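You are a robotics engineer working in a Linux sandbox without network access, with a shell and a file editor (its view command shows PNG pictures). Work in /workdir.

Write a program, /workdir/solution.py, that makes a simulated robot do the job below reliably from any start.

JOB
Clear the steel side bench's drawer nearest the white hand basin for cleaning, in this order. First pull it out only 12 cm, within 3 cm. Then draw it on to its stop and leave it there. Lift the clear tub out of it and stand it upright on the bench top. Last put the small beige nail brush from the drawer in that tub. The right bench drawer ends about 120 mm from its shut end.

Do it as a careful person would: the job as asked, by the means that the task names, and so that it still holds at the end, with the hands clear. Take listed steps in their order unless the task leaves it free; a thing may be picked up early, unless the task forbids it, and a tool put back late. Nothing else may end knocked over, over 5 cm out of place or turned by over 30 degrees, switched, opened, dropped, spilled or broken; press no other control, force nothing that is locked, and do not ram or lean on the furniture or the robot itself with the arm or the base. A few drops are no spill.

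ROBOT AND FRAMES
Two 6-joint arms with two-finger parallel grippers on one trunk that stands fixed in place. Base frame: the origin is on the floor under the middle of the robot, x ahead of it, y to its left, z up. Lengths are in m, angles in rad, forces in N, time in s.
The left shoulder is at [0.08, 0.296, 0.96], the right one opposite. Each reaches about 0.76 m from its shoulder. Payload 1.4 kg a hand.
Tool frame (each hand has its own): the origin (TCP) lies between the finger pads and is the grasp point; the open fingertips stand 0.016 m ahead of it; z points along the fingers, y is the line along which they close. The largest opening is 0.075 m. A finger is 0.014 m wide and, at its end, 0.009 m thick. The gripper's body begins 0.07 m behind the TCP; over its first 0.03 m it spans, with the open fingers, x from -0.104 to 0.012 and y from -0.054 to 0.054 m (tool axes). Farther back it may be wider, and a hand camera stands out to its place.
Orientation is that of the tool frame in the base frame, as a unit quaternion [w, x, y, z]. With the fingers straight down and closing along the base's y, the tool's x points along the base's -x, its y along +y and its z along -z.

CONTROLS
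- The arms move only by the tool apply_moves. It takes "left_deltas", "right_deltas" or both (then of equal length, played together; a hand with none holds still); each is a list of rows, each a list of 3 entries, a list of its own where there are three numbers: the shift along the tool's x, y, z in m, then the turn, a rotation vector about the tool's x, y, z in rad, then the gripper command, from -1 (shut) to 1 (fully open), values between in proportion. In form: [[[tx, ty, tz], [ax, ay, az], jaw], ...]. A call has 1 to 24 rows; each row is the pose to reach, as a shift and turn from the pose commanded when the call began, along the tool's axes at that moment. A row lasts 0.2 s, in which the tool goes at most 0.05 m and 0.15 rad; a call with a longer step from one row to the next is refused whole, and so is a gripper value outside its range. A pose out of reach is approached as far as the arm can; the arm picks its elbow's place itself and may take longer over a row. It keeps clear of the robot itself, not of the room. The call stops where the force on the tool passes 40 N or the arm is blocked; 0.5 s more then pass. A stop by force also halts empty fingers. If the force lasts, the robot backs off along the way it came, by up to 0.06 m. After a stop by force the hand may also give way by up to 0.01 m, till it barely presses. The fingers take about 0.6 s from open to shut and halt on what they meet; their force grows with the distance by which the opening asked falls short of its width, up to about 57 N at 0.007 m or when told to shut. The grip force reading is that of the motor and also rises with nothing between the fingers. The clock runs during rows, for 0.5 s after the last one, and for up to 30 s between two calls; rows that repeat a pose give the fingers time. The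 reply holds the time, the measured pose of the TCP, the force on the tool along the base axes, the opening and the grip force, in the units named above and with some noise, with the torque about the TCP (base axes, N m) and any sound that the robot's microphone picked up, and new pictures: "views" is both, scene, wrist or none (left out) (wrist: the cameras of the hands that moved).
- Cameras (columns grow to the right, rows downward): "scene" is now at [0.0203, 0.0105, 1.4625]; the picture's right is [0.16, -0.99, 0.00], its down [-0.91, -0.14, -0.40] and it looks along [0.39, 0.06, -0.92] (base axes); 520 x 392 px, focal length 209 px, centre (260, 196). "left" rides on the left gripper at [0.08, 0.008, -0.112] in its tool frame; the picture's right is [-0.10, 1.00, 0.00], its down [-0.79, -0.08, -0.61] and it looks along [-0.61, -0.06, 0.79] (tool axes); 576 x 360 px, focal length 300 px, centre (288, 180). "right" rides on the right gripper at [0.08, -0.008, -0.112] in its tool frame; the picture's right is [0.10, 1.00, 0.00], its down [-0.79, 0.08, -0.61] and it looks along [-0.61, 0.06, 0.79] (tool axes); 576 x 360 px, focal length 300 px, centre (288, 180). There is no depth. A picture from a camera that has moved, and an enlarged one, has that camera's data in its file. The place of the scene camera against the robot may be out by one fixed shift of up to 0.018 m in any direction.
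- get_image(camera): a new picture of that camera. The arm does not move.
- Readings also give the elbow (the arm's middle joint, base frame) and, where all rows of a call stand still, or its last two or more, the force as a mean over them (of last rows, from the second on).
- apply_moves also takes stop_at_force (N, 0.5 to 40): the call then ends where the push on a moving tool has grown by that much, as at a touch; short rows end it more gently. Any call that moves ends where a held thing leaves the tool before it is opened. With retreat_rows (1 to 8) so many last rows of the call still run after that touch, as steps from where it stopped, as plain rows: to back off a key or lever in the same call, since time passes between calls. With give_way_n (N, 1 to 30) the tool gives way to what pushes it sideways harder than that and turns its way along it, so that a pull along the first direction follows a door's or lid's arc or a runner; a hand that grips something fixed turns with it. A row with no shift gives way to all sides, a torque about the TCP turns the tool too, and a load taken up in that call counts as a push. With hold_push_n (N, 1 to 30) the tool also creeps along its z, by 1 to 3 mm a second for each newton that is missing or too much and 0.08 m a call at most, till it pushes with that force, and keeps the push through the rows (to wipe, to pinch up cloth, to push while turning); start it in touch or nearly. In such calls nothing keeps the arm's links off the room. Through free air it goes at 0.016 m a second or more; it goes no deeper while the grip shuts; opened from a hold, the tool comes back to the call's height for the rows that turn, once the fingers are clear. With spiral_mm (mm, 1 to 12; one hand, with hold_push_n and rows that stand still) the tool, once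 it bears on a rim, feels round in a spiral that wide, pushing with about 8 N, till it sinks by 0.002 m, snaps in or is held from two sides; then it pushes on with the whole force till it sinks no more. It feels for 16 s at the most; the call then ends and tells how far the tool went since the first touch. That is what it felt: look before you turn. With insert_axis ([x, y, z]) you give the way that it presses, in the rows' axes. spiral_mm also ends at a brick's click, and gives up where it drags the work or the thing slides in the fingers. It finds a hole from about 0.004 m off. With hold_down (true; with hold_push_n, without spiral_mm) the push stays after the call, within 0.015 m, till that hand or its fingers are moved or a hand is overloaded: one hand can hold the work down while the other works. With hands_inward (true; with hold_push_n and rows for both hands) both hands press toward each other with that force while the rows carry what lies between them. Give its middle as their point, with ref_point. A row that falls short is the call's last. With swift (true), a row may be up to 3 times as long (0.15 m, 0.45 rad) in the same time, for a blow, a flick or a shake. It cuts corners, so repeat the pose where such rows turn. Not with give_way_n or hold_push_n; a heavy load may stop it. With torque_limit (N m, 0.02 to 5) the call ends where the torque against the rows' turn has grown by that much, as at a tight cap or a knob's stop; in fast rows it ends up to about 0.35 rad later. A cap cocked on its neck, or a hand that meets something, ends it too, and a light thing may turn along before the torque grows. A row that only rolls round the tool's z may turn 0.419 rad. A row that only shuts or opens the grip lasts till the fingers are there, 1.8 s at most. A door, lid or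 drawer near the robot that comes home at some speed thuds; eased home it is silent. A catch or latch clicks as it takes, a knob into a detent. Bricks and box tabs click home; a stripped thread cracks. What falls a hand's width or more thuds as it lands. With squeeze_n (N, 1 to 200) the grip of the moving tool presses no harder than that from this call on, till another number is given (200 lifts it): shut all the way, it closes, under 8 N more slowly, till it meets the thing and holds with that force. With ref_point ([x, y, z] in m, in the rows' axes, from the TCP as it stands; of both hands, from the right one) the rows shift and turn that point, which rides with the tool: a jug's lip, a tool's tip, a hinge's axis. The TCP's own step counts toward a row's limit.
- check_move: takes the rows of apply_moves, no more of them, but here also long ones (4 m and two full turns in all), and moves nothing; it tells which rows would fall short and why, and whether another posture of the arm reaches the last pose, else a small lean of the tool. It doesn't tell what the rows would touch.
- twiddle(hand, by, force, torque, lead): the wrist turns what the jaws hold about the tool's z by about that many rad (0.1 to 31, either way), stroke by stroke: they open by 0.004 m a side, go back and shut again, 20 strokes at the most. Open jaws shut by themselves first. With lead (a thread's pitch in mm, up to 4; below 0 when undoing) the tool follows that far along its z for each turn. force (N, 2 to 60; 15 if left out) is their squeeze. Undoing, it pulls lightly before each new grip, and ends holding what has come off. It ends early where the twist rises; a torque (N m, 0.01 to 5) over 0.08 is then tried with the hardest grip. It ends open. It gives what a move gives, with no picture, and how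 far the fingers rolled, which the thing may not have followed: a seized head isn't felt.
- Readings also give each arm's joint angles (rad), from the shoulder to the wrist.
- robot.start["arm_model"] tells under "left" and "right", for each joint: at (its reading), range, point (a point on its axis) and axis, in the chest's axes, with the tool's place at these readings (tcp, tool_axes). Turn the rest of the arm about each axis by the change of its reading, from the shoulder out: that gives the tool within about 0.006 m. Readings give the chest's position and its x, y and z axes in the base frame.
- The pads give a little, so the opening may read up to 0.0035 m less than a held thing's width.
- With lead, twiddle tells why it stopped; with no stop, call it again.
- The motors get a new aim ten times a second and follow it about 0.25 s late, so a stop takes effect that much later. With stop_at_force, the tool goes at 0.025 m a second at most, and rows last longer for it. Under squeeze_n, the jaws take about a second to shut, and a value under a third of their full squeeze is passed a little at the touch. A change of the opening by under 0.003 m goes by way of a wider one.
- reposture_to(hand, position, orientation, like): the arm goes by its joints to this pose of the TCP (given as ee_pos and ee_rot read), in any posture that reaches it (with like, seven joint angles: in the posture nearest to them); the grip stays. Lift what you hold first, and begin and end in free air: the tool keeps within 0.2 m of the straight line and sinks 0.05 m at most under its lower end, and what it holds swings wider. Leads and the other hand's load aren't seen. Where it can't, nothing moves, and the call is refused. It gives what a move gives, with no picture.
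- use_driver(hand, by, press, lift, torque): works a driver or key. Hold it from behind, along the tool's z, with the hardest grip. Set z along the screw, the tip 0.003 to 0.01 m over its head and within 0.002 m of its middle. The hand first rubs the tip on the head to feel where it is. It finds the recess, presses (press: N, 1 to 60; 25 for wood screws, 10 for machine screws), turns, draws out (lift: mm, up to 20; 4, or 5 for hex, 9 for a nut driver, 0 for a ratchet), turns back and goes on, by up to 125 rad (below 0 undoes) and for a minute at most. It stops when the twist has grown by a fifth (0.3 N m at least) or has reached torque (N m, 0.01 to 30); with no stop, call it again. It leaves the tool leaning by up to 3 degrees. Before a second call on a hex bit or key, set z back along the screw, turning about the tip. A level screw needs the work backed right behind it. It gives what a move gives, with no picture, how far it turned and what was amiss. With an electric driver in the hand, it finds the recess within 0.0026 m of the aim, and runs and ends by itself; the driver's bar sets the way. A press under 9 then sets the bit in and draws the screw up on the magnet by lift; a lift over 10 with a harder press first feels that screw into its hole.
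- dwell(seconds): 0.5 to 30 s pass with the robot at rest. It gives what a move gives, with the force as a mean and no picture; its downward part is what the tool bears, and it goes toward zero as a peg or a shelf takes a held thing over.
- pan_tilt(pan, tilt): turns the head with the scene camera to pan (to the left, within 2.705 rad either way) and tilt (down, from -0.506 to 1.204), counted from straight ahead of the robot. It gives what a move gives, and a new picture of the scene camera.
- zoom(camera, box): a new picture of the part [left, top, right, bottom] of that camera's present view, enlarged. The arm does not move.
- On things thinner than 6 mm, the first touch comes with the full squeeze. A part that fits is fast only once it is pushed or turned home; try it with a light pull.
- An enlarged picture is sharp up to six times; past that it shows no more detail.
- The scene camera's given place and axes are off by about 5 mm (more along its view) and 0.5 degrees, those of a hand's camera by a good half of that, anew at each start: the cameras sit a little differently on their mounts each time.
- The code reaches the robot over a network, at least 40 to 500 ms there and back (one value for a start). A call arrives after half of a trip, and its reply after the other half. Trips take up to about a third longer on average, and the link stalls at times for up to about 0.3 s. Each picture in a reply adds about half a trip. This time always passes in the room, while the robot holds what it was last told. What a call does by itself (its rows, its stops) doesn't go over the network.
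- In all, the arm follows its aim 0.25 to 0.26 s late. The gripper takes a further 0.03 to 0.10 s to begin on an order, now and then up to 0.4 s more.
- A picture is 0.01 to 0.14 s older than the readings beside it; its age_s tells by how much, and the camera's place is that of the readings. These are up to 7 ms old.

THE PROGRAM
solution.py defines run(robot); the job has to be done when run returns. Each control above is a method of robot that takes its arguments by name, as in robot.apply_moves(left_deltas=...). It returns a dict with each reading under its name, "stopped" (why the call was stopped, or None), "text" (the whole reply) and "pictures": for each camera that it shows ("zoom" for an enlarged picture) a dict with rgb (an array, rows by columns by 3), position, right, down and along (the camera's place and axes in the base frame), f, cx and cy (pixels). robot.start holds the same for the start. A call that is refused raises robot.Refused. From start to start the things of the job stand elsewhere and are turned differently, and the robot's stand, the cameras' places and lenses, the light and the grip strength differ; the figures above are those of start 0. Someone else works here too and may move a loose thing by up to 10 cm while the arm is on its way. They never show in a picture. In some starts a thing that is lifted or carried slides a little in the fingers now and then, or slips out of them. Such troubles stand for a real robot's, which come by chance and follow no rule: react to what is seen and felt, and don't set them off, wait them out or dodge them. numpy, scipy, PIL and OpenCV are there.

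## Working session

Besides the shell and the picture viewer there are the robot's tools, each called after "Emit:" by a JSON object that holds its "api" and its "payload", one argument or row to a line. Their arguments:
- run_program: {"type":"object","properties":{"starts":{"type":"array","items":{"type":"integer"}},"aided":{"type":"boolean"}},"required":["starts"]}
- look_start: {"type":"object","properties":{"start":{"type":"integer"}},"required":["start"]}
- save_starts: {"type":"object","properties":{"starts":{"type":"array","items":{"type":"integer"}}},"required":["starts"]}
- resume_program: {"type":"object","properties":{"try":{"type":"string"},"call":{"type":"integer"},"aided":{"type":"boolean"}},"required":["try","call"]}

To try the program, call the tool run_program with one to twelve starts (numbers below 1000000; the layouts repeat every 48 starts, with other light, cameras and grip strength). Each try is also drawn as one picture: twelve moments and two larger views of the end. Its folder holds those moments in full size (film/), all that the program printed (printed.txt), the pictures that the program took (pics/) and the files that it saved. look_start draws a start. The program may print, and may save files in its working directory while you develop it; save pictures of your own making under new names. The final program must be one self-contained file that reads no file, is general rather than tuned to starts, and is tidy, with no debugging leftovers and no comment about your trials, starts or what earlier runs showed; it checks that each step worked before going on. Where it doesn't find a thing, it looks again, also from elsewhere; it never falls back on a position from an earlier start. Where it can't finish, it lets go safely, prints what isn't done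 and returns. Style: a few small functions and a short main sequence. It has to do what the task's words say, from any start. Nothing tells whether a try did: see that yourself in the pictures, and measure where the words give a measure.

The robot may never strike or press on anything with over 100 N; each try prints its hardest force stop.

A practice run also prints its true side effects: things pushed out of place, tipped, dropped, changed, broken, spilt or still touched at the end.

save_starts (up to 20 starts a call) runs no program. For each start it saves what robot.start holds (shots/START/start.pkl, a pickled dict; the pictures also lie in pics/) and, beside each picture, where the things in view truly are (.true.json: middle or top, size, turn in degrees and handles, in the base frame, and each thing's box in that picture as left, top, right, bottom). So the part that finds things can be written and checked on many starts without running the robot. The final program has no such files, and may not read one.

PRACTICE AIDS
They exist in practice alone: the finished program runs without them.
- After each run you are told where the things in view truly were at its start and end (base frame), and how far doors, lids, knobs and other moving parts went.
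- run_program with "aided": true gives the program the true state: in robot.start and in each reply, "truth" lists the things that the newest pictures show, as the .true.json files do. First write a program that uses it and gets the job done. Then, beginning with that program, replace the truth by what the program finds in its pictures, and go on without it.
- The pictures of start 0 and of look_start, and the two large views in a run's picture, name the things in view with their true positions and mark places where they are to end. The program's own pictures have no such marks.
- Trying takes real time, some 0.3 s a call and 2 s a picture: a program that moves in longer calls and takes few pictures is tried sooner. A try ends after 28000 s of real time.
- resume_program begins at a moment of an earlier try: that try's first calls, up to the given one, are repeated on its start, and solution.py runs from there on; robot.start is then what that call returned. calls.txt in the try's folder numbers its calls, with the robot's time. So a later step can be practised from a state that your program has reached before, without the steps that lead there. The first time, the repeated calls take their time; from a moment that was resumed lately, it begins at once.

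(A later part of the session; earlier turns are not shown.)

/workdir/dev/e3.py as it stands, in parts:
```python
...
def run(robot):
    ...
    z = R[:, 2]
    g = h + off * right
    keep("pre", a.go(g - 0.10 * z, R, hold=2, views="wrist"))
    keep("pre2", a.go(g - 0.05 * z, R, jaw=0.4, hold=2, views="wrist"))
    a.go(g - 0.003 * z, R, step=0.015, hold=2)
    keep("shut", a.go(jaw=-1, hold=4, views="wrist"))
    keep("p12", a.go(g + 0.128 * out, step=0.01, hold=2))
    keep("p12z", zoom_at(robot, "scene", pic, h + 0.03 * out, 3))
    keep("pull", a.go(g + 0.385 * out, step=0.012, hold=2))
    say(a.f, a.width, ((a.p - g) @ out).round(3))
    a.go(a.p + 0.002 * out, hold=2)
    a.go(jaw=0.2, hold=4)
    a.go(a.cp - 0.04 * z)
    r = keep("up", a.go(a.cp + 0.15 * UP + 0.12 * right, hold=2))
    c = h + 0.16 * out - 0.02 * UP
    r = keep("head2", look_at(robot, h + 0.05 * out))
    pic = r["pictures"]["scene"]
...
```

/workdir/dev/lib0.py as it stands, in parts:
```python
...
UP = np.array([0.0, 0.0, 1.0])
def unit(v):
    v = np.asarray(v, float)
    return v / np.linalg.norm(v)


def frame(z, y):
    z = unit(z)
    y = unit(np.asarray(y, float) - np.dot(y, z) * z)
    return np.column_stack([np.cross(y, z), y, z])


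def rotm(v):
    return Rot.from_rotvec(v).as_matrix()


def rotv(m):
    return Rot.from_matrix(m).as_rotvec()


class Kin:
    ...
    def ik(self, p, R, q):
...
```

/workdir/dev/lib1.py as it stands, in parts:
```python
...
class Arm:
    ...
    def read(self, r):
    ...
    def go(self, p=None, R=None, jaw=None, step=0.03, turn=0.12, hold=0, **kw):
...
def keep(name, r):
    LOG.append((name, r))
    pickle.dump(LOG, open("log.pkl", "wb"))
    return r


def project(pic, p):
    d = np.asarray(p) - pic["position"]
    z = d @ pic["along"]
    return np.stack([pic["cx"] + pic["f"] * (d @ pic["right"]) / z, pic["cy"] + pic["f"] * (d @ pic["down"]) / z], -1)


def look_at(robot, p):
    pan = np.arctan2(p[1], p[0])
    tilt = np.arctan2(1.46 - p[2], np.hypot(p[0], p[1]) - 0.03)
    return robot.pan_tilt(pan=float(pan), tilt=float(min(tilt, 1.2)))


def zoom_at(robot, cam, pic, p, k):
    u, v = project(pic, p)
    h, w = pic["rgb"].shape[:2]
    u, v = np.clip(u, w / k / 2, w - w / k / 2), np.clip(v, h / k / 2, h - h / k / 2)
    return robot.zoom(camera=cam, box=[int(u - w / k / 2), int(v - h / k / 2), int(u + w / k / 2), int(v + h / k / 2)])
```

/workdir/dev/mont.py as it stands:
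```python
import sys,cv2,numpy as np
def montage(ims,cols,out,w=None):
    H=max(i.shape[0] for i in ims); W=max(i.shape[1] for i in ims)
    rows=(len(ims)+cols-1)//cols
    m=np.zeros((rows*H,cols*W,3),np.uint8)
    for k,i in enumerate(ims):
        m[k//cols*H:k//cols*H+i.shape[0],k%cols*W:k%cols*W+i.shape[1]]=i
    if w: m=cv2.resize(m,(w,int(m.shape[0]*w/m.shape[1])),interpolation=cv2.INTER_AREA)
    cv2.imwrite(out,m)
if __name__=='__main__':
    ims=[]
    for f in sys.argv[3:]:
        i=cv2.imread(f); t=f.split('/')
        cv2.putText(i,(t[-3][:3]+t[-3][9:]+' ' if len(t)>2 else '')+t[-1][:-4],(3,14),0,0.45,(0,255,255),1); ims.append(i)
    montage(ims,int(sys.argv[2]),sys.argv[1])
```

View /workdir/view/a.png

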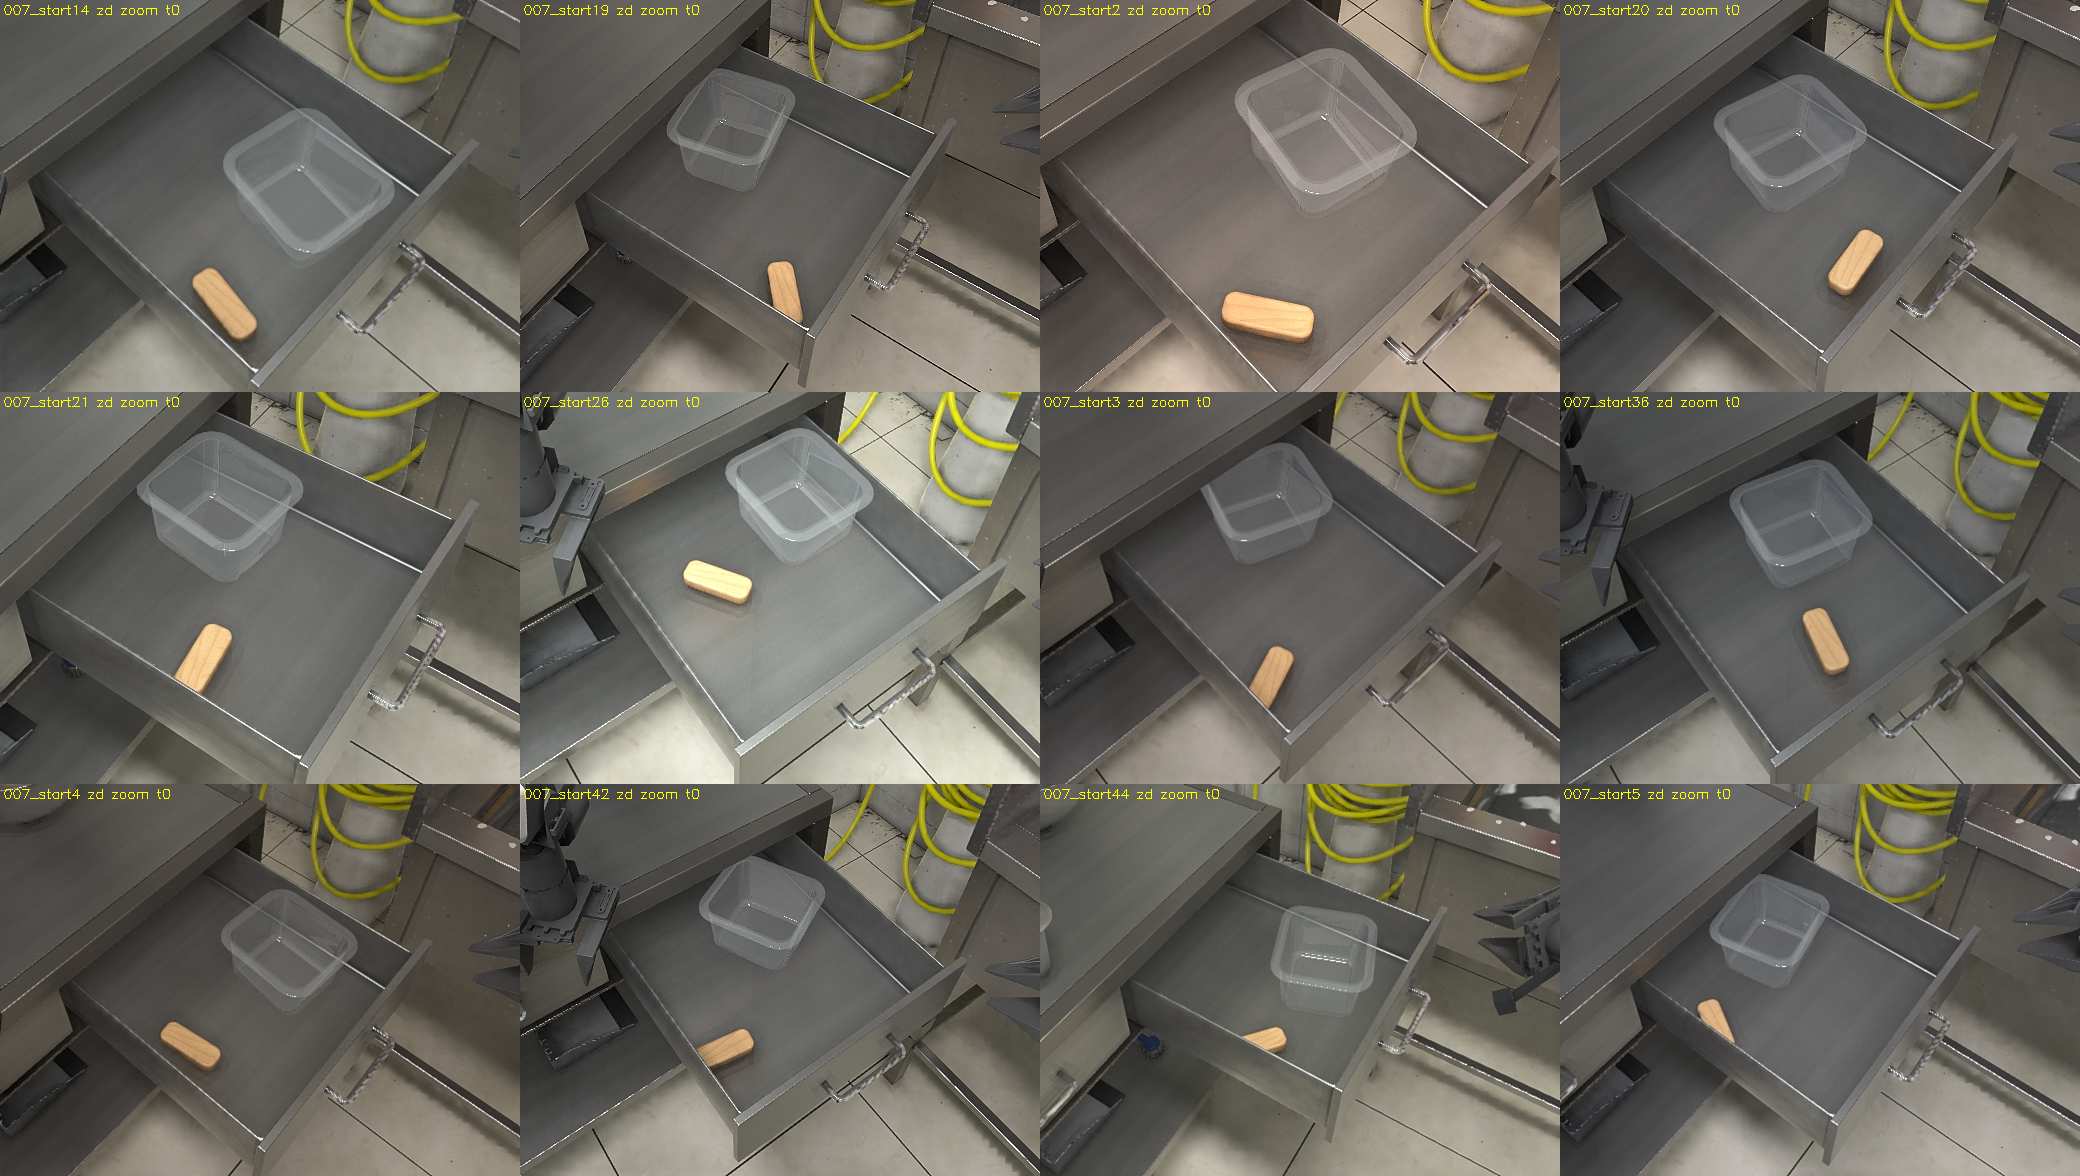

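```bash
cd /workdir; cat > dev/e4.py <<'E'

def run(robot):
    np.set_printoptions(suppress=True, linewidth=160)
    a = Arm(robot, "right")
    p = np.array([0.5, -0.02, 1.1])
    r = look_at(robot, p)
    cam = r["pictures"]["scene"]["position"]
    z = unit([0.5, 1, 0.0])
    mid = p - 0.08 * z
    ray = unit(mid - cam)
    z = unit(z - (z @ ray) * ray)
    for name, y in (("a", -ray), ("b", np.cross(ray, z)), ("c", ray), ("d", -np.cross(ray, z))):
        R = frame(z, y)
        q, e, m = a.kin.ik(p, R, a.q)
        print(name, e, m, q.round(2))
        if e > 0.002: continue
        for jaw in (1, -1):
            r = a.go(p, R, jaw=jaw, hold=4, views="both")
            keep("w" + name, r)
            zr = zoom_at(robot, "scene", r["pictures"]["scene"], p - 0.09 * z, 2.4)
            zr["pose"] = a.p, a.R
            keep("g" + name, zr)
E
cat dev/lib0.py dev/lib1.py dev/e4.py > solution.py
```

```text
(no output)
```

Emit:
{"api": "run_program", "payload": {
  "starts": [26]
}}

```text
start 26: the program ran to its end; ended at 15 s after 9 calls; force stops 0; side effects: none; picture: runs/008_start26/film.png
truly, at the start (base frame, m): right bench drawer middle [0.787, 0.284, 0.714], slid to 0.0 (shut 0.0, open 0.36); steel pan middle [0.496, 0.563, 0.91], turned -45.0 degrees; middle bench drawer middle [0.5, 0.571, 0.714], slid to 0.0 (shut 0.0, open 0.36); flour scoop middle [0.325, 0.732, 0.887], turned -43.0 degrees
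truly, at the end (base frame, m): right bench drawer middle [0.787, 0.284, 0.714], slid to 0.0 (shut 0.0, open 0.36); steel pan middle [0.496, 0.563, 0.91], turned -45.0 degrees; middle bench drawer middle [0.5, 0.571, 0.714], slid to 0.0 (shut 0.0, open 0.36); flour scoop middle [0.325, 0.732, 0.887], turned -43.0 degrees
truly, parts that move: right bench drawer slides from 0 (shut) to 360 (open) mm: 0 at the start, 0 to 0 on the way, 0 at the end; middle bench drawer slides from 0 (shut) to 360 (open) mm: 0 at the start, 0 to 0 on the way, 0 at the end
a 8.197551772733301e-05 0.5749010901151848 [ 0.26  0.42  0.    1.83 -0.9   0.61  0.97]
go right t 5.8 cmd [ 0.5  -0.02  1.1 ] err [-1.  -1.9 -0.1] [-0.4  0.4 -0.2] f [-3.5 -0.7 -0.6] w 0.0751 None
go right t 8.1 cmd [ 0.5  -0.02  1.1 ] err [-0.2 -1.2  1.9] [-0.1 -0.1 -0.2] f [-4.3 -1.1  0.2] w 0.0 None
b 0.09674843631151031 0.0 [ 0.27  0.57  0.    1.89 -1.1   0.62  2.06]
c 0.030975271740069643 0.0 [ 0.37  0.4   0.    2.14 -1.17  0.72 -2.06]
d 6.783898087361896e-07 0.5975748712805289 [ 0.35  0.25  0.    2.07 -0.94  0.7  -0.64]
go right t 12.6 cmd [ 0.5  -0.02  1.1 ] err [ 2.8  0.  -4.9] [-0.1  1.1  0. ] f [ 4.7  1.  -0.1] w 0.075 None
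go right t 14.8 cmd [ 0.5  -0.02  1.1 ] err [ 2.1 -0.1 -2.3] [-0.   0.2 -0.1] f [4.6 0.3 0. ] w 0.0 None
```

```bash
cd /workdir; cat > dev/g.py <<'E'
import sys; sys.path.insert(0,'dev')
exec(open('dev/lib0.py').read()+open('dev/lib1.py').read())
import cv2
from mont import montage
L=pickle.load(open('runs/008_start26/log.pkl','rb'))
ims=[]
for n,r in L:
    if n[0]!='g': continue
    p,R=r['pose']; pic=r['pictures']['zoom']
    S=2500
    A,B=np.meshgrid(np.arange(-0.26,0.04,1/S),np.arange(-0.13,0.13,1/S))
    ax=R[:,0] if n=='ga' else R[:,1]
    P=p+A[...,None]*R[:,2]+B[...,None]*ax
    uv=project(pic,P).astype(np.float32)
    im=cv2.remap(pic['rgb'][:,:,::-1],uv[...,0],uv[...,1],cv2.INTER_CUBIC)
    im=(255*(im/255.)**0.7).astype(np.uint8)
    for a in np.arange(-0.26,0.04,0.02):
        for b in np.arange(-0.12,0.13,0.02):
            cv2.circle(im,(int((a+0.26)*S),int((b+0.13)*S)),1,(0,0,255),-1)
        cv2.putText(im,'%d'%round(a*100),(int((a+0.26)*S)-8,12),0,0.4,(0,255,255))
    for b in np.arange(-0.12,0.13,0.02): cv2.putText(im,'%d'%round(b*100),(2,int((b+0.13)*S)+4),0,0.4,(0,255,255))
    print(n,R.T@(pic['position']-p))
    ims.append(im)
montage(ims,2,'view/a.png')
E
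python3 dev/g.py
```

```text
ga [ 0.00212318  0.59520312 -0.08171586]
ga [ 3.13576989e-04  5.94660427e-01 -7.99061195e-02]
gd [-0.60096399  0.00898292 -0.08335764]
gd [-0.59904581  0.00160191 -0.08107279]
```

View /workdir/view/a.png

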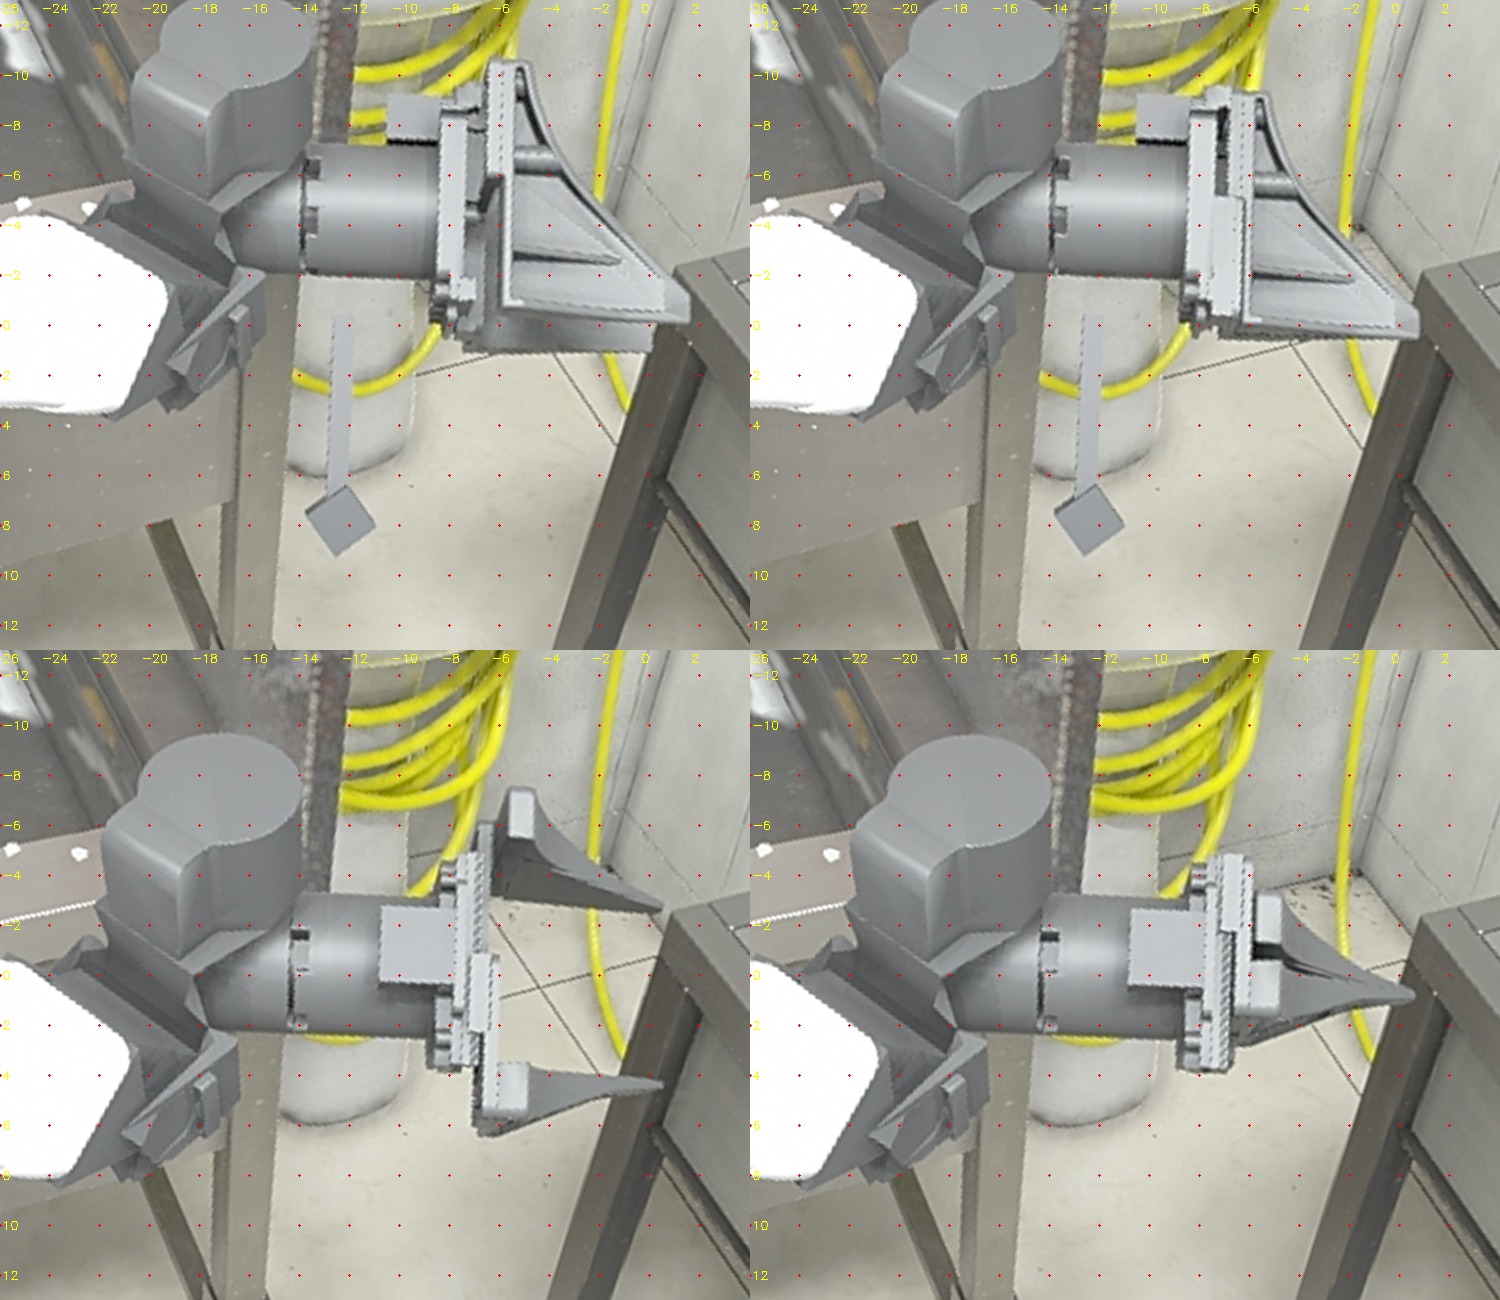

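```bash
cd /workdir; cat > dev/common.py <<'E'
import sys; sys.path.insert(0,'/workdir/dev')
exec(open('/workdir/dev/lib0.py').read()+open('/workdir/dev/lib1.py').read())
import cv2,glob,json
from mont import montage
np.set_printoptions(precision=3,suppress=True,linewidth=160)
U=unit([1,-1,0]); V=unit([1,1,0]); BR=np.column_stack([U,V,UP])
def load(run): return pickle.load(open(run+'/log.pkl','rb'))
def get(L,n,i=0): return [r for m,r in L if m==n][i]
def tr(r): return {t['name']:t for t in r.get('truth',[])}
def origin(start):
    t=json.load(open(f'/workdir/shots/{start%48}/pics/000_scene.true.json'))['things']
    h=np.array([x for x in t if x['name']=='right bench drawer'][0]['handles'][0]); h[2]=0
    return h
def snum(run): return int(run.rstrip('/').split('start')[-1].split('_')[0])
def rect(pic,O,A,B,ar,br,S=1000,grid=0.02,gamma=0.8):
    a,b=np.meshgrid(np.arange(*ar,1/S),np.arange(br[1],br[0],-1/S))
    uv=project(pic,O+a[...,None]*A+b[...,None]*B).astype(np.float32)
    im=cv2.remap(pic['rgb'][:,:,::-1],uv[...,0],uv[...,1],cv2.INTER_CUBIC)
    im=(255*(im/255.)**gamma).astype(np.uint8)
    if grid:
        ga=np.arange(np.ceil(ar[0]/grid),ar[1]/grid)*grid; gb=np.arange(np.ceil(br[0]/grid),br[1]/grid)*grid
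        for x in ga:
            for y in gb: cv2.circle(im,(int(round((x-ar[0])*S)),int(round((br[1]-y)*S))),1,(0,0,255),-1)
        for x in ga[::2]: cv2.putText(im,'%d'%round(x*100),(int((x-ar[0])*S)-8,12),0,0.4,(0,255,255))
        for y in gb[::2]: cv2.putText(im,'%d'%round(y*100),(2,int((br[1]-y)*S)+4),0,0.4,(0,255,255))
    return im
E
cat > dev/g2.py <<'E'
from common import *
ims=[]
for run in ['runs/007_start26','runs/007_start21']:
    L=load(run); O=origin(snum(run))
    p=get(L,'z3')['pictures']['zoom']
    ims.append(rect(p,O+0.86*UP,U,V,(-0.3,0.32),(-0.1,0.3),1200))
    ims.append(rect(p,O+0.035*V,U,UP,(-0.3,0.32),(0.55,0.95),1200))
montage(ims,2,'view/a.png')
for run in sorted(glob.glob('runs/007_*')):
    L=load(run); O=origin(snum(run)); T=tr(get(L,'head2'))
    print(snum(run),'base',(-O@BR)[:2],'tub',(np.array(T['clear tub']['centre'])-O)@BR,(T['clear tub']['yaw']+45+90)%180-90,'brush',(np.array(T['nail brush']['centre'])-O)@BR,(T['nail brush']['yaw']+45+90)%180-90,'f',get(L,'head')['pictures']['scene']['f'],get(L,'pre')['pictures']['right']['f'])
E
python3 dev/g2.py
```

```text
14 base [-0.406 -0.451] tub [ 0.041 -0.195  0.731] 80.0 brush [-0.127 -0.216  0.698] 81.0 f 231.1 299.8
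19 base [-0.556 -0.451] tub [ 0.056 -0.039  0.731] 12.0 brush [-0.12  -0.247  0.698] 42.0 f 219.7 299.8
2 base [-0.406 -0.501] tub [ 0.074 -0.113  0.731] 78.0 brush [-0.114 -0.221  0.698] -55.0 f 268.1 299.8
20 base [-0.506 -0.501] tub [ 0.044 -0.076  0.731] -15.0 brush [-0.026 -0.247  0.698] 6.0 f 237.8 299.8
21 base [-0.556 -0.451] tub [ 0.076 -0.045  0.731] 83.0 brush [-0.105 -0.146  0.698] 8.0 f 266.8 299.8
26 base [-0.356 -0.551] tub [ 0.099 -0.055  0.731] 89.0 brush [-0.062 -0.086  0.698] -58.0 f 228.5 299.8
3 base [-0.406 -0.501] tub [ 0.051 -0.02   0.731] -18.0 brush [-0.129 -0.224  0.698] 20.0 f 210.6 299.8
36 base [-0.356 -0.551] tub [ 0.051 -0.045  0.731] -9.0 brush [-0.024 -0.202  0.698] 74.0 f 215.6 299.8
4 base [-0.456 -0.45 ] tub [ 0.09  -0.153  0.731] 85.0 brush [-0.117 -0.134  0.698] -83.0 f 197.5 299.8
42 base [-0.356 -0.551] tub [ 0.052 -0.042  0.731] -64.0 brush [-0.132 -0.194  0.698] -9.0 f 194.8 299.8
44 base [-0.656 -0.451] tub [ 0.046 -0.183  0.731] 20.0 brush [-0.134 -0.163  0.698] -39.0 f 203.6 299.8
5 base [-0.506 -0.451] tub [ 0.039 -0.037  0.731] 11.0 brush [-0.144 -0.073  0.698] 60.0 f 194.6 299.8
```

View /workdir/view/a.png

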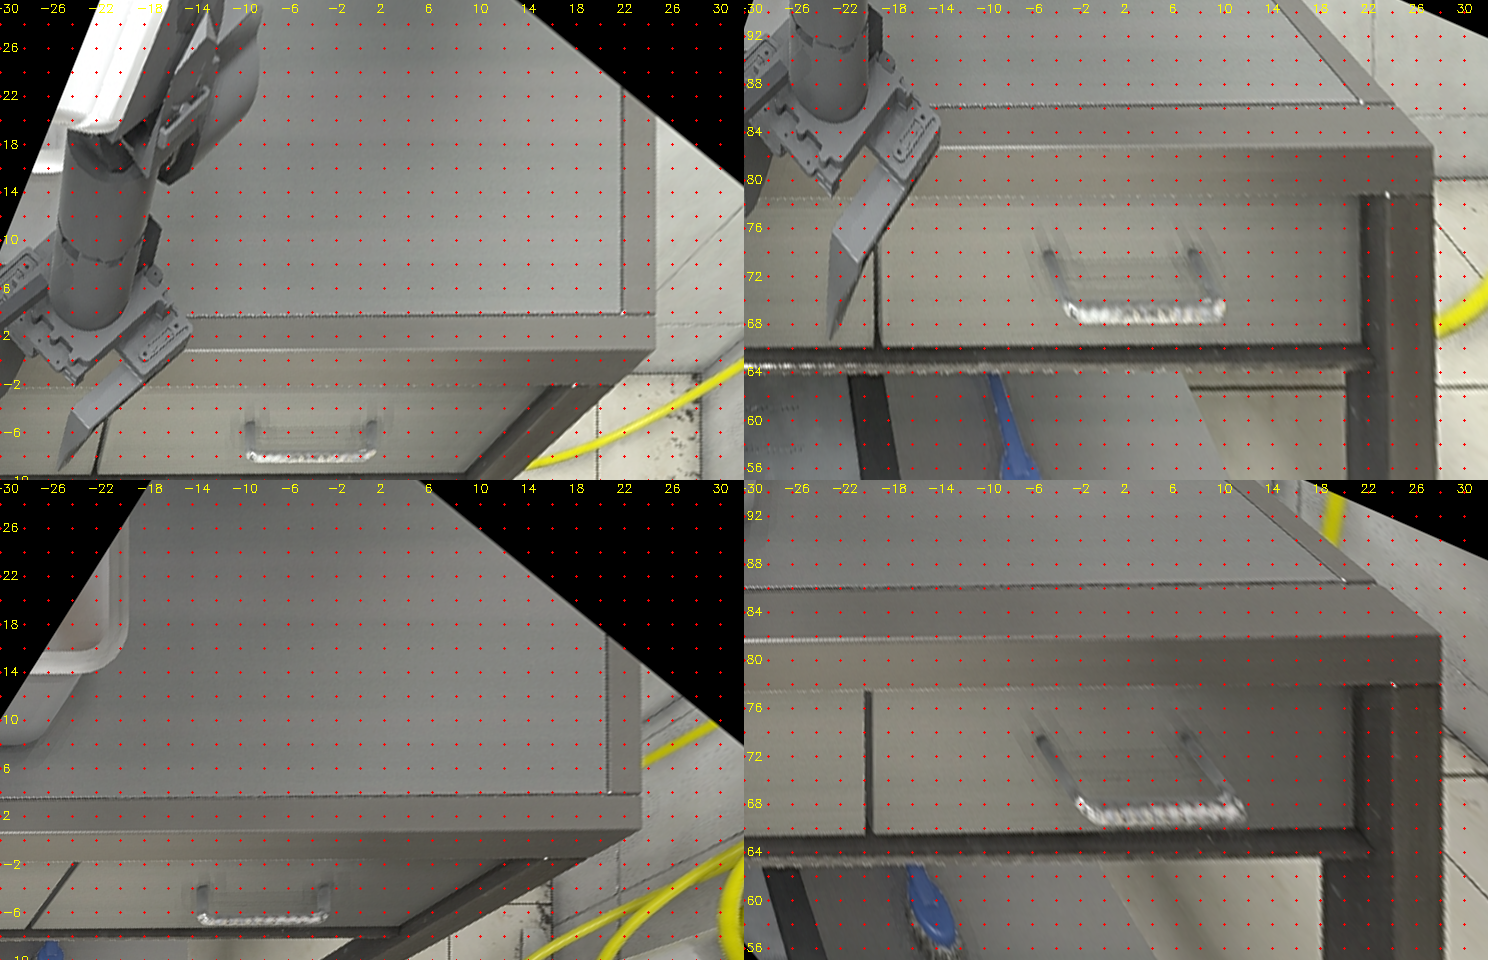

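```bash
cd /workdir; cat > dev/vp.py <<'E'
from common import *
def axes(pic): return np.column_stack([pic['right'],pic['down'],pic['along']])
def segments(pic,mask=None):
    g=cv2.cvtColor(pic['rgb'],cv2.COLOR_RGB2GRAY)
    g=cv2.createCLAHE(3.0,(4,4)).apply(g)
    s=cv2.createLineSegmentDetector().detect(g)[0].reshape(-1,2,2).astype(float)+0.5
    ln=np.linalg.norm(s[:,0]-s[:,1],axis=1)
    s,ln=s[ln>25],ln[ln>25]
    rays=np.concatenate([(s-[pic['cx'],pic['cy']])/pic['f'],np.ones((len(s),2,1))],2)@axes(pic).T
    n=np.cross(rays[:,0],rays[:,1]); n/=np.linalg.norm(n,axis=1)[:,None]
    return s,n,ln
def manh(pic,BR):
    s,n,ln=segments(pic)
    g=np.radians(np.arange(-8,8.1,1.0)); W=np.stack(np.meshgrid(g,g,g),-1).reshape(-1,3)
    D=np.einsum('kji,jl->kil',rotm(W),BR)
    e=np.abs(np.einsum('si,kil->ksl',n,D)).min(2)
    sc=(np.exp(-(e/0.014)**2)*ln).sum(1)
    C=rotm(W[sc.argmax()])
    for tol in (0.015,0.012,0.008,0.006,0.006):
        m=n@C.T; d=m@BR; k=np.abs(d).argmin(1); e=d[np.arange(len(d)),k]
        J=np.cross(m,BR.T[k]); w=(ln/100)**2/(1+(e/tol)**2)**2
        H=J.T@(J*w[:,None])
        C=rotm(-np.linalg.solve(H+1e-3*np.eye(3),J.T@(w*e)))@C
    return C,np.linalg.eigvalsh(H)
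if __name__=='__main__':
  for run in sorted(glob.glob('runs/007_*'))[:8]:
    L=load(run); o=[]
    for nm,cam in (('head','scene'),('start','left'),('start','right'),('pre','right'),('pre2','right'),('shut','right')):
        r=get(L,nm); p=r['pictures'][cam]; C,ev=manh(p,BR)
        w=np.degrees(rotv(C))
        if cam!='scene': w=Rot.from_quat(np.roll(r[cam+'_ee_rot'],-1)).as_matrix().T@w
        o.append('%s(%.2f)'%(np.round(w,1),ev[0]))
    print(snum(run),*o)
E
python3 dev/vp.py
```

```text
14 [-0.1  0.  -0.2](2.92) [-0.2  0.1  2.1](2.20) [ 2.   3.9 -4.2](3.82) [ 4.8 -0.6 -2.8](2.43) [ 4.9 -0.9 -3. ](3.45) [ 4.8 -1.1 -3.1](4.29)
19 [ 0.6  0.6 -0.4](2.62) [ 1.2 -1.6 -6.5](1.13) [1.3 0.5 0.1](3.12) [ 1.4 -0.9  1.1](1.95) [ 1.3 -1.   0.8](2.94) [ 1.4 -1.   0.9](3.21)
2 [-0.   0.5 -0.1](3.34) [-1.   0.8  2. ](2.03) [ 1.  -0.3 -1.9](3.26) [ 0.7 -1.  -2.3](1.93) [ 0.7 -1.  -2.4](2.38) [ 0.7 -1.1 -2.2](4.93)
20 [ 0.  -0.  -0.4](2.59) [-0.3  0.1 -4.2](1.24) [-0.5  3.9  5.4](4.33) [4.3 1.7 6.3](1.51) [4.4 1.3 6.1](3.64) [4.3 1.4 5.8](4.30)
21 [ 0.3  0.  -0.3](3.31) [ 0.4  2.  -1.6](1.32) [0.6 5.1 2.6](2.53) [4.4 0.7 5.8](1.97) [4.8 1.1 5.7](2.83) [4.9 0.9 5.2](3.75)
26 [0.4 0.5 0.1](2.65) [-1.1 -1.3  2.9](1.96) [0.7 4.6 5. ](1.98) [ 5.7 -0.3  6.1](2.70) [ 5.5 -0.5  5.9](2.53) [ 5.8 -0.3  5.6](4.67)
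3 [ 0.2  0.8 -0.2](2.04) [ 0.5 -0.7 -2.8](2.33) [-0.4 -2.  -0.1](2.99) [-0.5 -0.1 -1.1](1.90) [-0.6 -0.2 -1.3](2.94) [-0.5 -0.2 -1.1](3.68)
36 [ 0.5 -0.1 -0.3](2.43) [ 0.7  0.9 -3.1](2.02) [ 0.3 -1.7  1.9](1.74) [-0.6 -0.7  1. ](2.57) [-0.6 -0.6  0.9](3.71) [-0.4 -0.6  0.9](2.14)
```

```bash
cd /workdir; python3 - <<'E'
s=open('dev/e3.py').read()
s=s.replace('g + 0.385 * out','g + 0.392 * out')
s+='''
    rng = np.random.default_rng(int(1000 * pic["f"]))
    O = h * [1, 1, 0]
    for side in ("right", "left"):
        if side == "left":
            q, e, m = a.kin.ik(np.array([0.3, -0.45, 1.0]), frame(-UP, [0.5, 1, 0]), a.q)
            a.go([0.3, -0.45, 1.0], frame(-UP, [0.5, 1, 0]))
            a = Arm(robot, "left")
            a.go(a.cp + 0.1 * UP)
        sh = np.array([0.06, 0.3 if side == "left" else -0.3, 0])
        n = 0
        while n < 14:
            p = O + rng.uniform(-0.25, 0.1) * right + rng.uniform(0.05, 0.35) * out + rng.uniform(0.9, 1.02) * UP
            if side == "left" and p[2] < 0.96: continue
            az = np.arctan2(*(p - sh)[1::-1]) + rng.uniform(-0.4, 0.4)
            pitch = rng.uniform(0.8, 1.6)
            z = np.array([np.cos(az) * np.cos(pitch), np.sin(az) * np.cos(pitch), -np.sin(pitch)])
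            R = frame(z, [-np.sin(az), np.cos(az), 0]) @ rotm([0, 0, rng.uniform(-1.3, 1.3)])
            q, e, m = a.kin.ik(p, R, a.q)
            if e > 0.001 or m < 0.15 or q[3] < 0.6: continue
            n += 1
            keep("v", a.go(p, R, jaw=1, hold=2, views="wrist"))
'''
open('dev/e5.py','w').write(s)
E
cat dev/lib0.py dev/lib1.py dev/e5.py > solution.py
```

```text
(no output)
```

Emit:
{"api": "run_program", "payload": {
  "starts": [21,26,14,7],
  "aided": true
}}

```text
start 21: the program ran to its end; ended at 131 s after 46 calls; force stops 0; side effects: spare gastro tub was dragged, not carried; picture: runs/009_start21/film.png
truly, at the start (base frame, m): right bench drawer middle [0.858, 0.072, 0.714], slid to 0.0 (shut 0.0, open 0.36); steel pan middle [0.567, 0.351, 0.91], turned -45.0 degrees; middle bench drawer middle [0.571, 0.359, 0.714], slid to 0.0 (shut 0.0, open 0.36); left bench drawer middle [0.284, 0.646, 0.714], slid to 0.0 (shut 0.0, open 0.36); tray of chicken breast middle [0.233, 0.681, 0.884], turned -47.0 degrees
truly, at the end (base frame, m): right bench drawer middle [0.603, -0.183, 0.714], slid to 0.36 (shut 0.0, open 0.36); clear tub middle [0.733, -0.161, 0.731], turned -142.0 degrees; side bench top [0.615, 0.474, 0.86], turned -135.0 degrees; nail brush middle [0.534, -0.104, 0.698], turned -37.0 degrees
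truly, parts that move: right bench drawer slides from 0 (shut) to 360 (open) mm: 0 at the start, 0 to 360 on the way, 360 at the end; middle bench drawer slides from 0 (shut) to 360 (open) mm: 0 at the start, 0 to 0 on the way, 0 at the end; left bench drawer slides from 0 (shut) to 360 (open) mm: 0 at the start, 0 to 0 on the way, 0 at the end
[0.3  0.   0.44 0.   1.  ]
[9.1 4.5 0.4] 0.0094 0.378

start 26: the program ran to its end; ended at 120 s after 46 calls; force stops 0; side effects: spare gastro tub was dragged, not carried; picture: runs/009_start26/film.png
truly, at the start (base frame, m): right bench drawer middle [0.787, 0.284, 0.714], slid to 0.0 (shut 0.0, open 0.36); steel pan middle [0.496, 0.563, 0.91], turned -45.0 degrees; middle bench drawer middle [0.5, 0.571, 0.714], slid to 0.0 (shut 0.0, open 0.36); flour scoop middle [0.325, 0.732, 0.887], turned -43.0 degrees
truly, at the end (base frame, m): right bench drawer middle [0.535, 0.032, 0.714], slid to 0.3561 (shut 0.0, open 0.36); clear tub middle [0.675, 0.032, 0.731], turned 44.0 degrees; side bench top [0.544, 0.686, 0.86], turned -135.0 degrees; nail brush middle [0.539, 0.124, 0.698], turned -103.0 degrees
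truly, parts that move: right bench drawer slides from 0 (shut) to 360 (open) mm: 0 at the start, 0 to 359.9 on the way, 356.1 at the end; middle bench drawer slides from 0 (shut) to 360 (open) mm: 0 at the start, 0 to 0 on the way, 0 at the end
[-0.27  0.    0.44  0.    1.  ]
[-1.7  5.2  0. ] 0.0095 0.367

start 14: the program ran to its end; ended at 132 s after 47 calls; force stops 0; side effects: spare gastro tub was dragged, not carried; picture: runs/009_start14/film.png
truly, at the start (base frame, m): right bench drawer middle [0.752, 0.178, 0.714], slid to 0.0 (shut 0.0, open 0.36); steel pan middle [0.461, 0.457, 0.91], turned -45.0 degrees; middle bench drawer middle [0.465, 0.465, 0.714], slid to 0.0 (shut 0.0, open 0.36)
truly, at the end (base frame, m): right bench drawer middle [0.499, -0.075, 0.714], slid to 0.3578 (shut 0.0, open 0.36); clear tub middle [0.55, -0.123, 0.731], turned -145.0 degrees; nail brush middle [0.363, -0.031, 0.698], turned -144.0 degrees; steel pan middle [0.461, 0.457, 0.91], turned -45.0 degrees
truly, parts that move: right bench drawer slides from 0 (shut) to 360 (open) mm: 0 at the start, 0 to 360 on the way, 357.8 at the end; middle bench drawer slides from 0 (shut) to 360 (open) mm: 0 at the start, 0 to 0 on the way, 0 at the end
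[0.26 0.   0.44 0.   1.  ]
[21.3 25.5  0.5] 0.0095 0.37

start 7: the program ran to its end; ended at 143 s after 47 calls; force stops 0; side effects: spare gastro tub was dragged, not carried; picture: runs/009_start7/film.png
truly, at the start (base frame, m): right bench drawer middle [0.787, 0.142, 0.714], slid to 0.0 (shut 0.0, open 0.36); steel pan middle [0.496, 0.422, 0.91], turned -45.0 degrees; middle bench drawer middle [0.5, 0.429, 0.714], slid to 0.0 (shut 0.0, open 0.36)
truly, at the end (base frame, m): right bench drawer middle [0.533, -0.112, 0.714], slid to 0.36 (shut 0.0, open 0.36); clear tub middle [0.524, -0.192, 0.731], turned 92.0 degrees; side bench top [0.544, 0.544, 0.86], turned -135.0 degrees; nail brush middle [0.452, -0.02, 0.698], turned 15.0 degrees
truly, parts that move: right bench drawer slides from 0 (shut) to 360 (open) mm: 0 at the start, 0 to 360 on the way, 360 at the end; middle bench drawer slides from 0 (shut) to 360 (open) mm: 0 at the start, 0 to 0 on the way, 0 at the end
[0.3  0.   0.44 0.   1.  ]
[19.3 19.8 -1.4] 0.0097 0.372
```

```bash
cd /workdir; cat > dev/ba.py <<'E'
from vp import *
from scipy.optimize import least_squares
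P0=dict(vf=0.008,zt=0.864,vi=0.038,za=0.824,ur=0.24,ui=0.212,v0=0.04,v1=0.056,zf=0.81,zb=0.67,uf=0.2,uw=0.186,zw=0.76,uj=0.184,zl=0.672)
def lines(p,s):
    p=type('P',(),p)
    L=[((-0.9,p.vf,p.zt),(p.ur,p.vf,p.zt)),((-0.9,p.vi,0.862),(p.ui,p.vi,0.862)),((-0.9,p.vf,p.za),(p.ur,p.vf,p.za)),
       ((p.ur,p.vf,p.zt),(p.ur,0.6,p.zt)),((p.ui,p.vi,0.862),(p.ui,0.6,0.862)),
       ((-p.uf,p.v0-s,p.zf),(p.uf,p.v0-s,p.zf)),((-p.uf,p.v1-s,p.zf),(p.uf,p.v1-s,p.zf)),((-p.uf,p.v0-s,p.zb),(p.uf,p.v0-s,p.zb)),
       ((-p.uf,p.v0-s,p.zb),(-p.uf,p.v0-s,p.zf)),((p.uf,p.v1-s,p.zb),(p.uf,p.v1-s,p.zf))]
    if s>0.05: L+=[((-p.uw,p.v1-s,p.zw),(-p.uw,0.08,p.zw)),((p.uw,p.v1-s,p.zw),(p.uw,0.08,p.zw)),((p.uj,p.v1-s,0.683),(p.uj,0.1,0.683)),((-p.uw,p.v1-s,p.zl),(-p.uw,0.05,p.zl))]
    return np.array(L)
def draw(pic,segs,O,col=(0,0,255),im=None):
    if im is None: im=(255*(pic['rgb'][:,:,::-1]/255.)**0.75).astype(np.uint8).copy()
    for a,b in segs:
        P=O+np.linspace(a,b,int(np.linalg.norm(np.subtract(a,b))/0.008)+2)@BR.T
        ok=(P-pic['position'])@pic['along']>0.03
        for u,v in project(pic,P[ok]):
            if abs(u)<2000 and abs(v)<2000: cv2.circle(im,(int(u),int(v)),0,col,-1)
    return im
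def fixed(pic,C,dp=0):
    q=dict(pic)
    for k in ('right','down','along'): q[k]=C@pic[k]
    q['position']=pic['position']+dp
    return q
if __name__=='__main__':
    ims=[]
    for run in ['runs/009_start7','runs/009_start21']:
        L=load(run); O=origin(snum(run))
        for r in [get(L,'zd'),get(L,'v',1),get(L,'v',3),get(L,'v',16)]:
            p=list(r['pictures'].values())[0]; C,_=manh(p,BR); p=fixed(p,C)
            ims.append(draw(p,list(lines(P0,0.36))+[((-0.06,-0.36,0.75),(0.06,-0.36,0.75))],O))
    montage(ims,4,'view/a.png')
E
python3 dev/ba.py; python3 - <<'E'
import sys; sys.path.insert(0,'/workdir/dev')
from common import *
L=load('/workdir/runs/009_start14'); O=origin(14)
for n,r in L:
    T=tr(r)
    if 'clear tub' in T: print(n,r.get('t'),(np.array(T['clear tub']['centre'])-O)@BR,(np.array(r.get('right_ee_pos',O))-O)@BR)
E
```

```text
p12z None [0.07  0.093 0.731] [0. 0. 0.]
pull 28.0 [ 0.07  -0.151  0.731] [ 0.008 -0.37   0.756]
up 35.3 [ 0.07  -0.149  0.731] [ 0.126 -0.408  0.917]
head2 36.6 [ 0.07  -0.149  0.731] [ 0.126 -0.408  0.917]
zd None [ 0.07  -0.149  0.731] [0. 0. 0.]
zb None [ 0.07  -0.149  0.731] [0. 0. 0.]
v 41.7 [ 0.07  -0.149  0.731] [ 0.068 -0.09   0.973]
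v 45.0 [ 0.07  -0.149  0.731] [-0.112 -0.252  0.979]
v 48.2 [ 0.07  -0.149  0.731] [-0.216 -0.082  0.922]
v 51.5 [ 0.07  -0.149  0.731] [ 0.019 -0.22   0.993]
v 55.5 [ 0.07  -0.149  0.731] [-0.091 -0.18   0.941]
v 57.4 [ 0.07  -0.149  0.731] [-0.121 -0.141  0.971]
v 59.5 [ 0.07  -0.149  0.731] [-0.11  -0.253  0.954]
v 61.8 [ 0.07  -0.149  0.731] [-0.005 -0.306  1.015]
v 64.0 [ 0.07  -0.149  0.731] [-0.001 -0.204  0.956]
v 66.7 [ 0.07  -0.149  0.731] [-0.138 -0.346  0.908]
v 70.8 [ 0.07  -0.149  0.731] [-0.223 -0.296  0.967]
v 73.6 [ 0.07  -0.149  0.731] [ 0.01  -0.32   0.979]
v 76.6 [ 0.07  -0.149  0.731] [-0.033 -0.226  1.007]
v 79.0 [ 0.07  -0.149  0.731] [-0.178 -0.201  0.981]
v 88.5 [ 0.07  -0.149  0.731] [ 0.124 -0.555  1.   ]
v 90.8 [ 0.07  -0.149  0.731] [ 0.124 -0.555  1.   ]
v 93.3 [ 0.07  -0.149  0.731] [ 0.124 -0.555  1.   ]
v 96.8 [ 0.07  -0.149  0.731] [ 0.124 -0.555  1.   ]
v 102.4 [ 0.07  -0.149  0.731] [ 0.124 -0.556  1.   ]
v 105.1 [ 0.07  -0.149  0.731] [ 0.124 -0.556  1.   ]
v 107.7 [ 0.07  -0.149  0.731] [ 0.124 -0.556  1.   ]
v 110.2 [ 0.07  -0.149  0.731] [ 0.124 -0.556  1.   ]
v 117.3 [ 0.07  -0.149  0.731] [ 0.124 -0.556  1.   ]
v 120.6 [ 0.07  -0.149  0.731] [ 0.124 -0.556  1.   ]
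v 123.6 [ 0.07  -0.149  0.731] [ 0.124 -0.556  1.   ]
v 125.9 [ 0.07  -0.149  0.731] [ 0.124 -0.556  1.   ]
v 128.8 [ 0.07  -0.149  0.731] [ 0.124 -0.556  1.   ]
v 132.2 [ 0.07  -0.149  0.731] [ 0.124 -0.556  1.   ]
```

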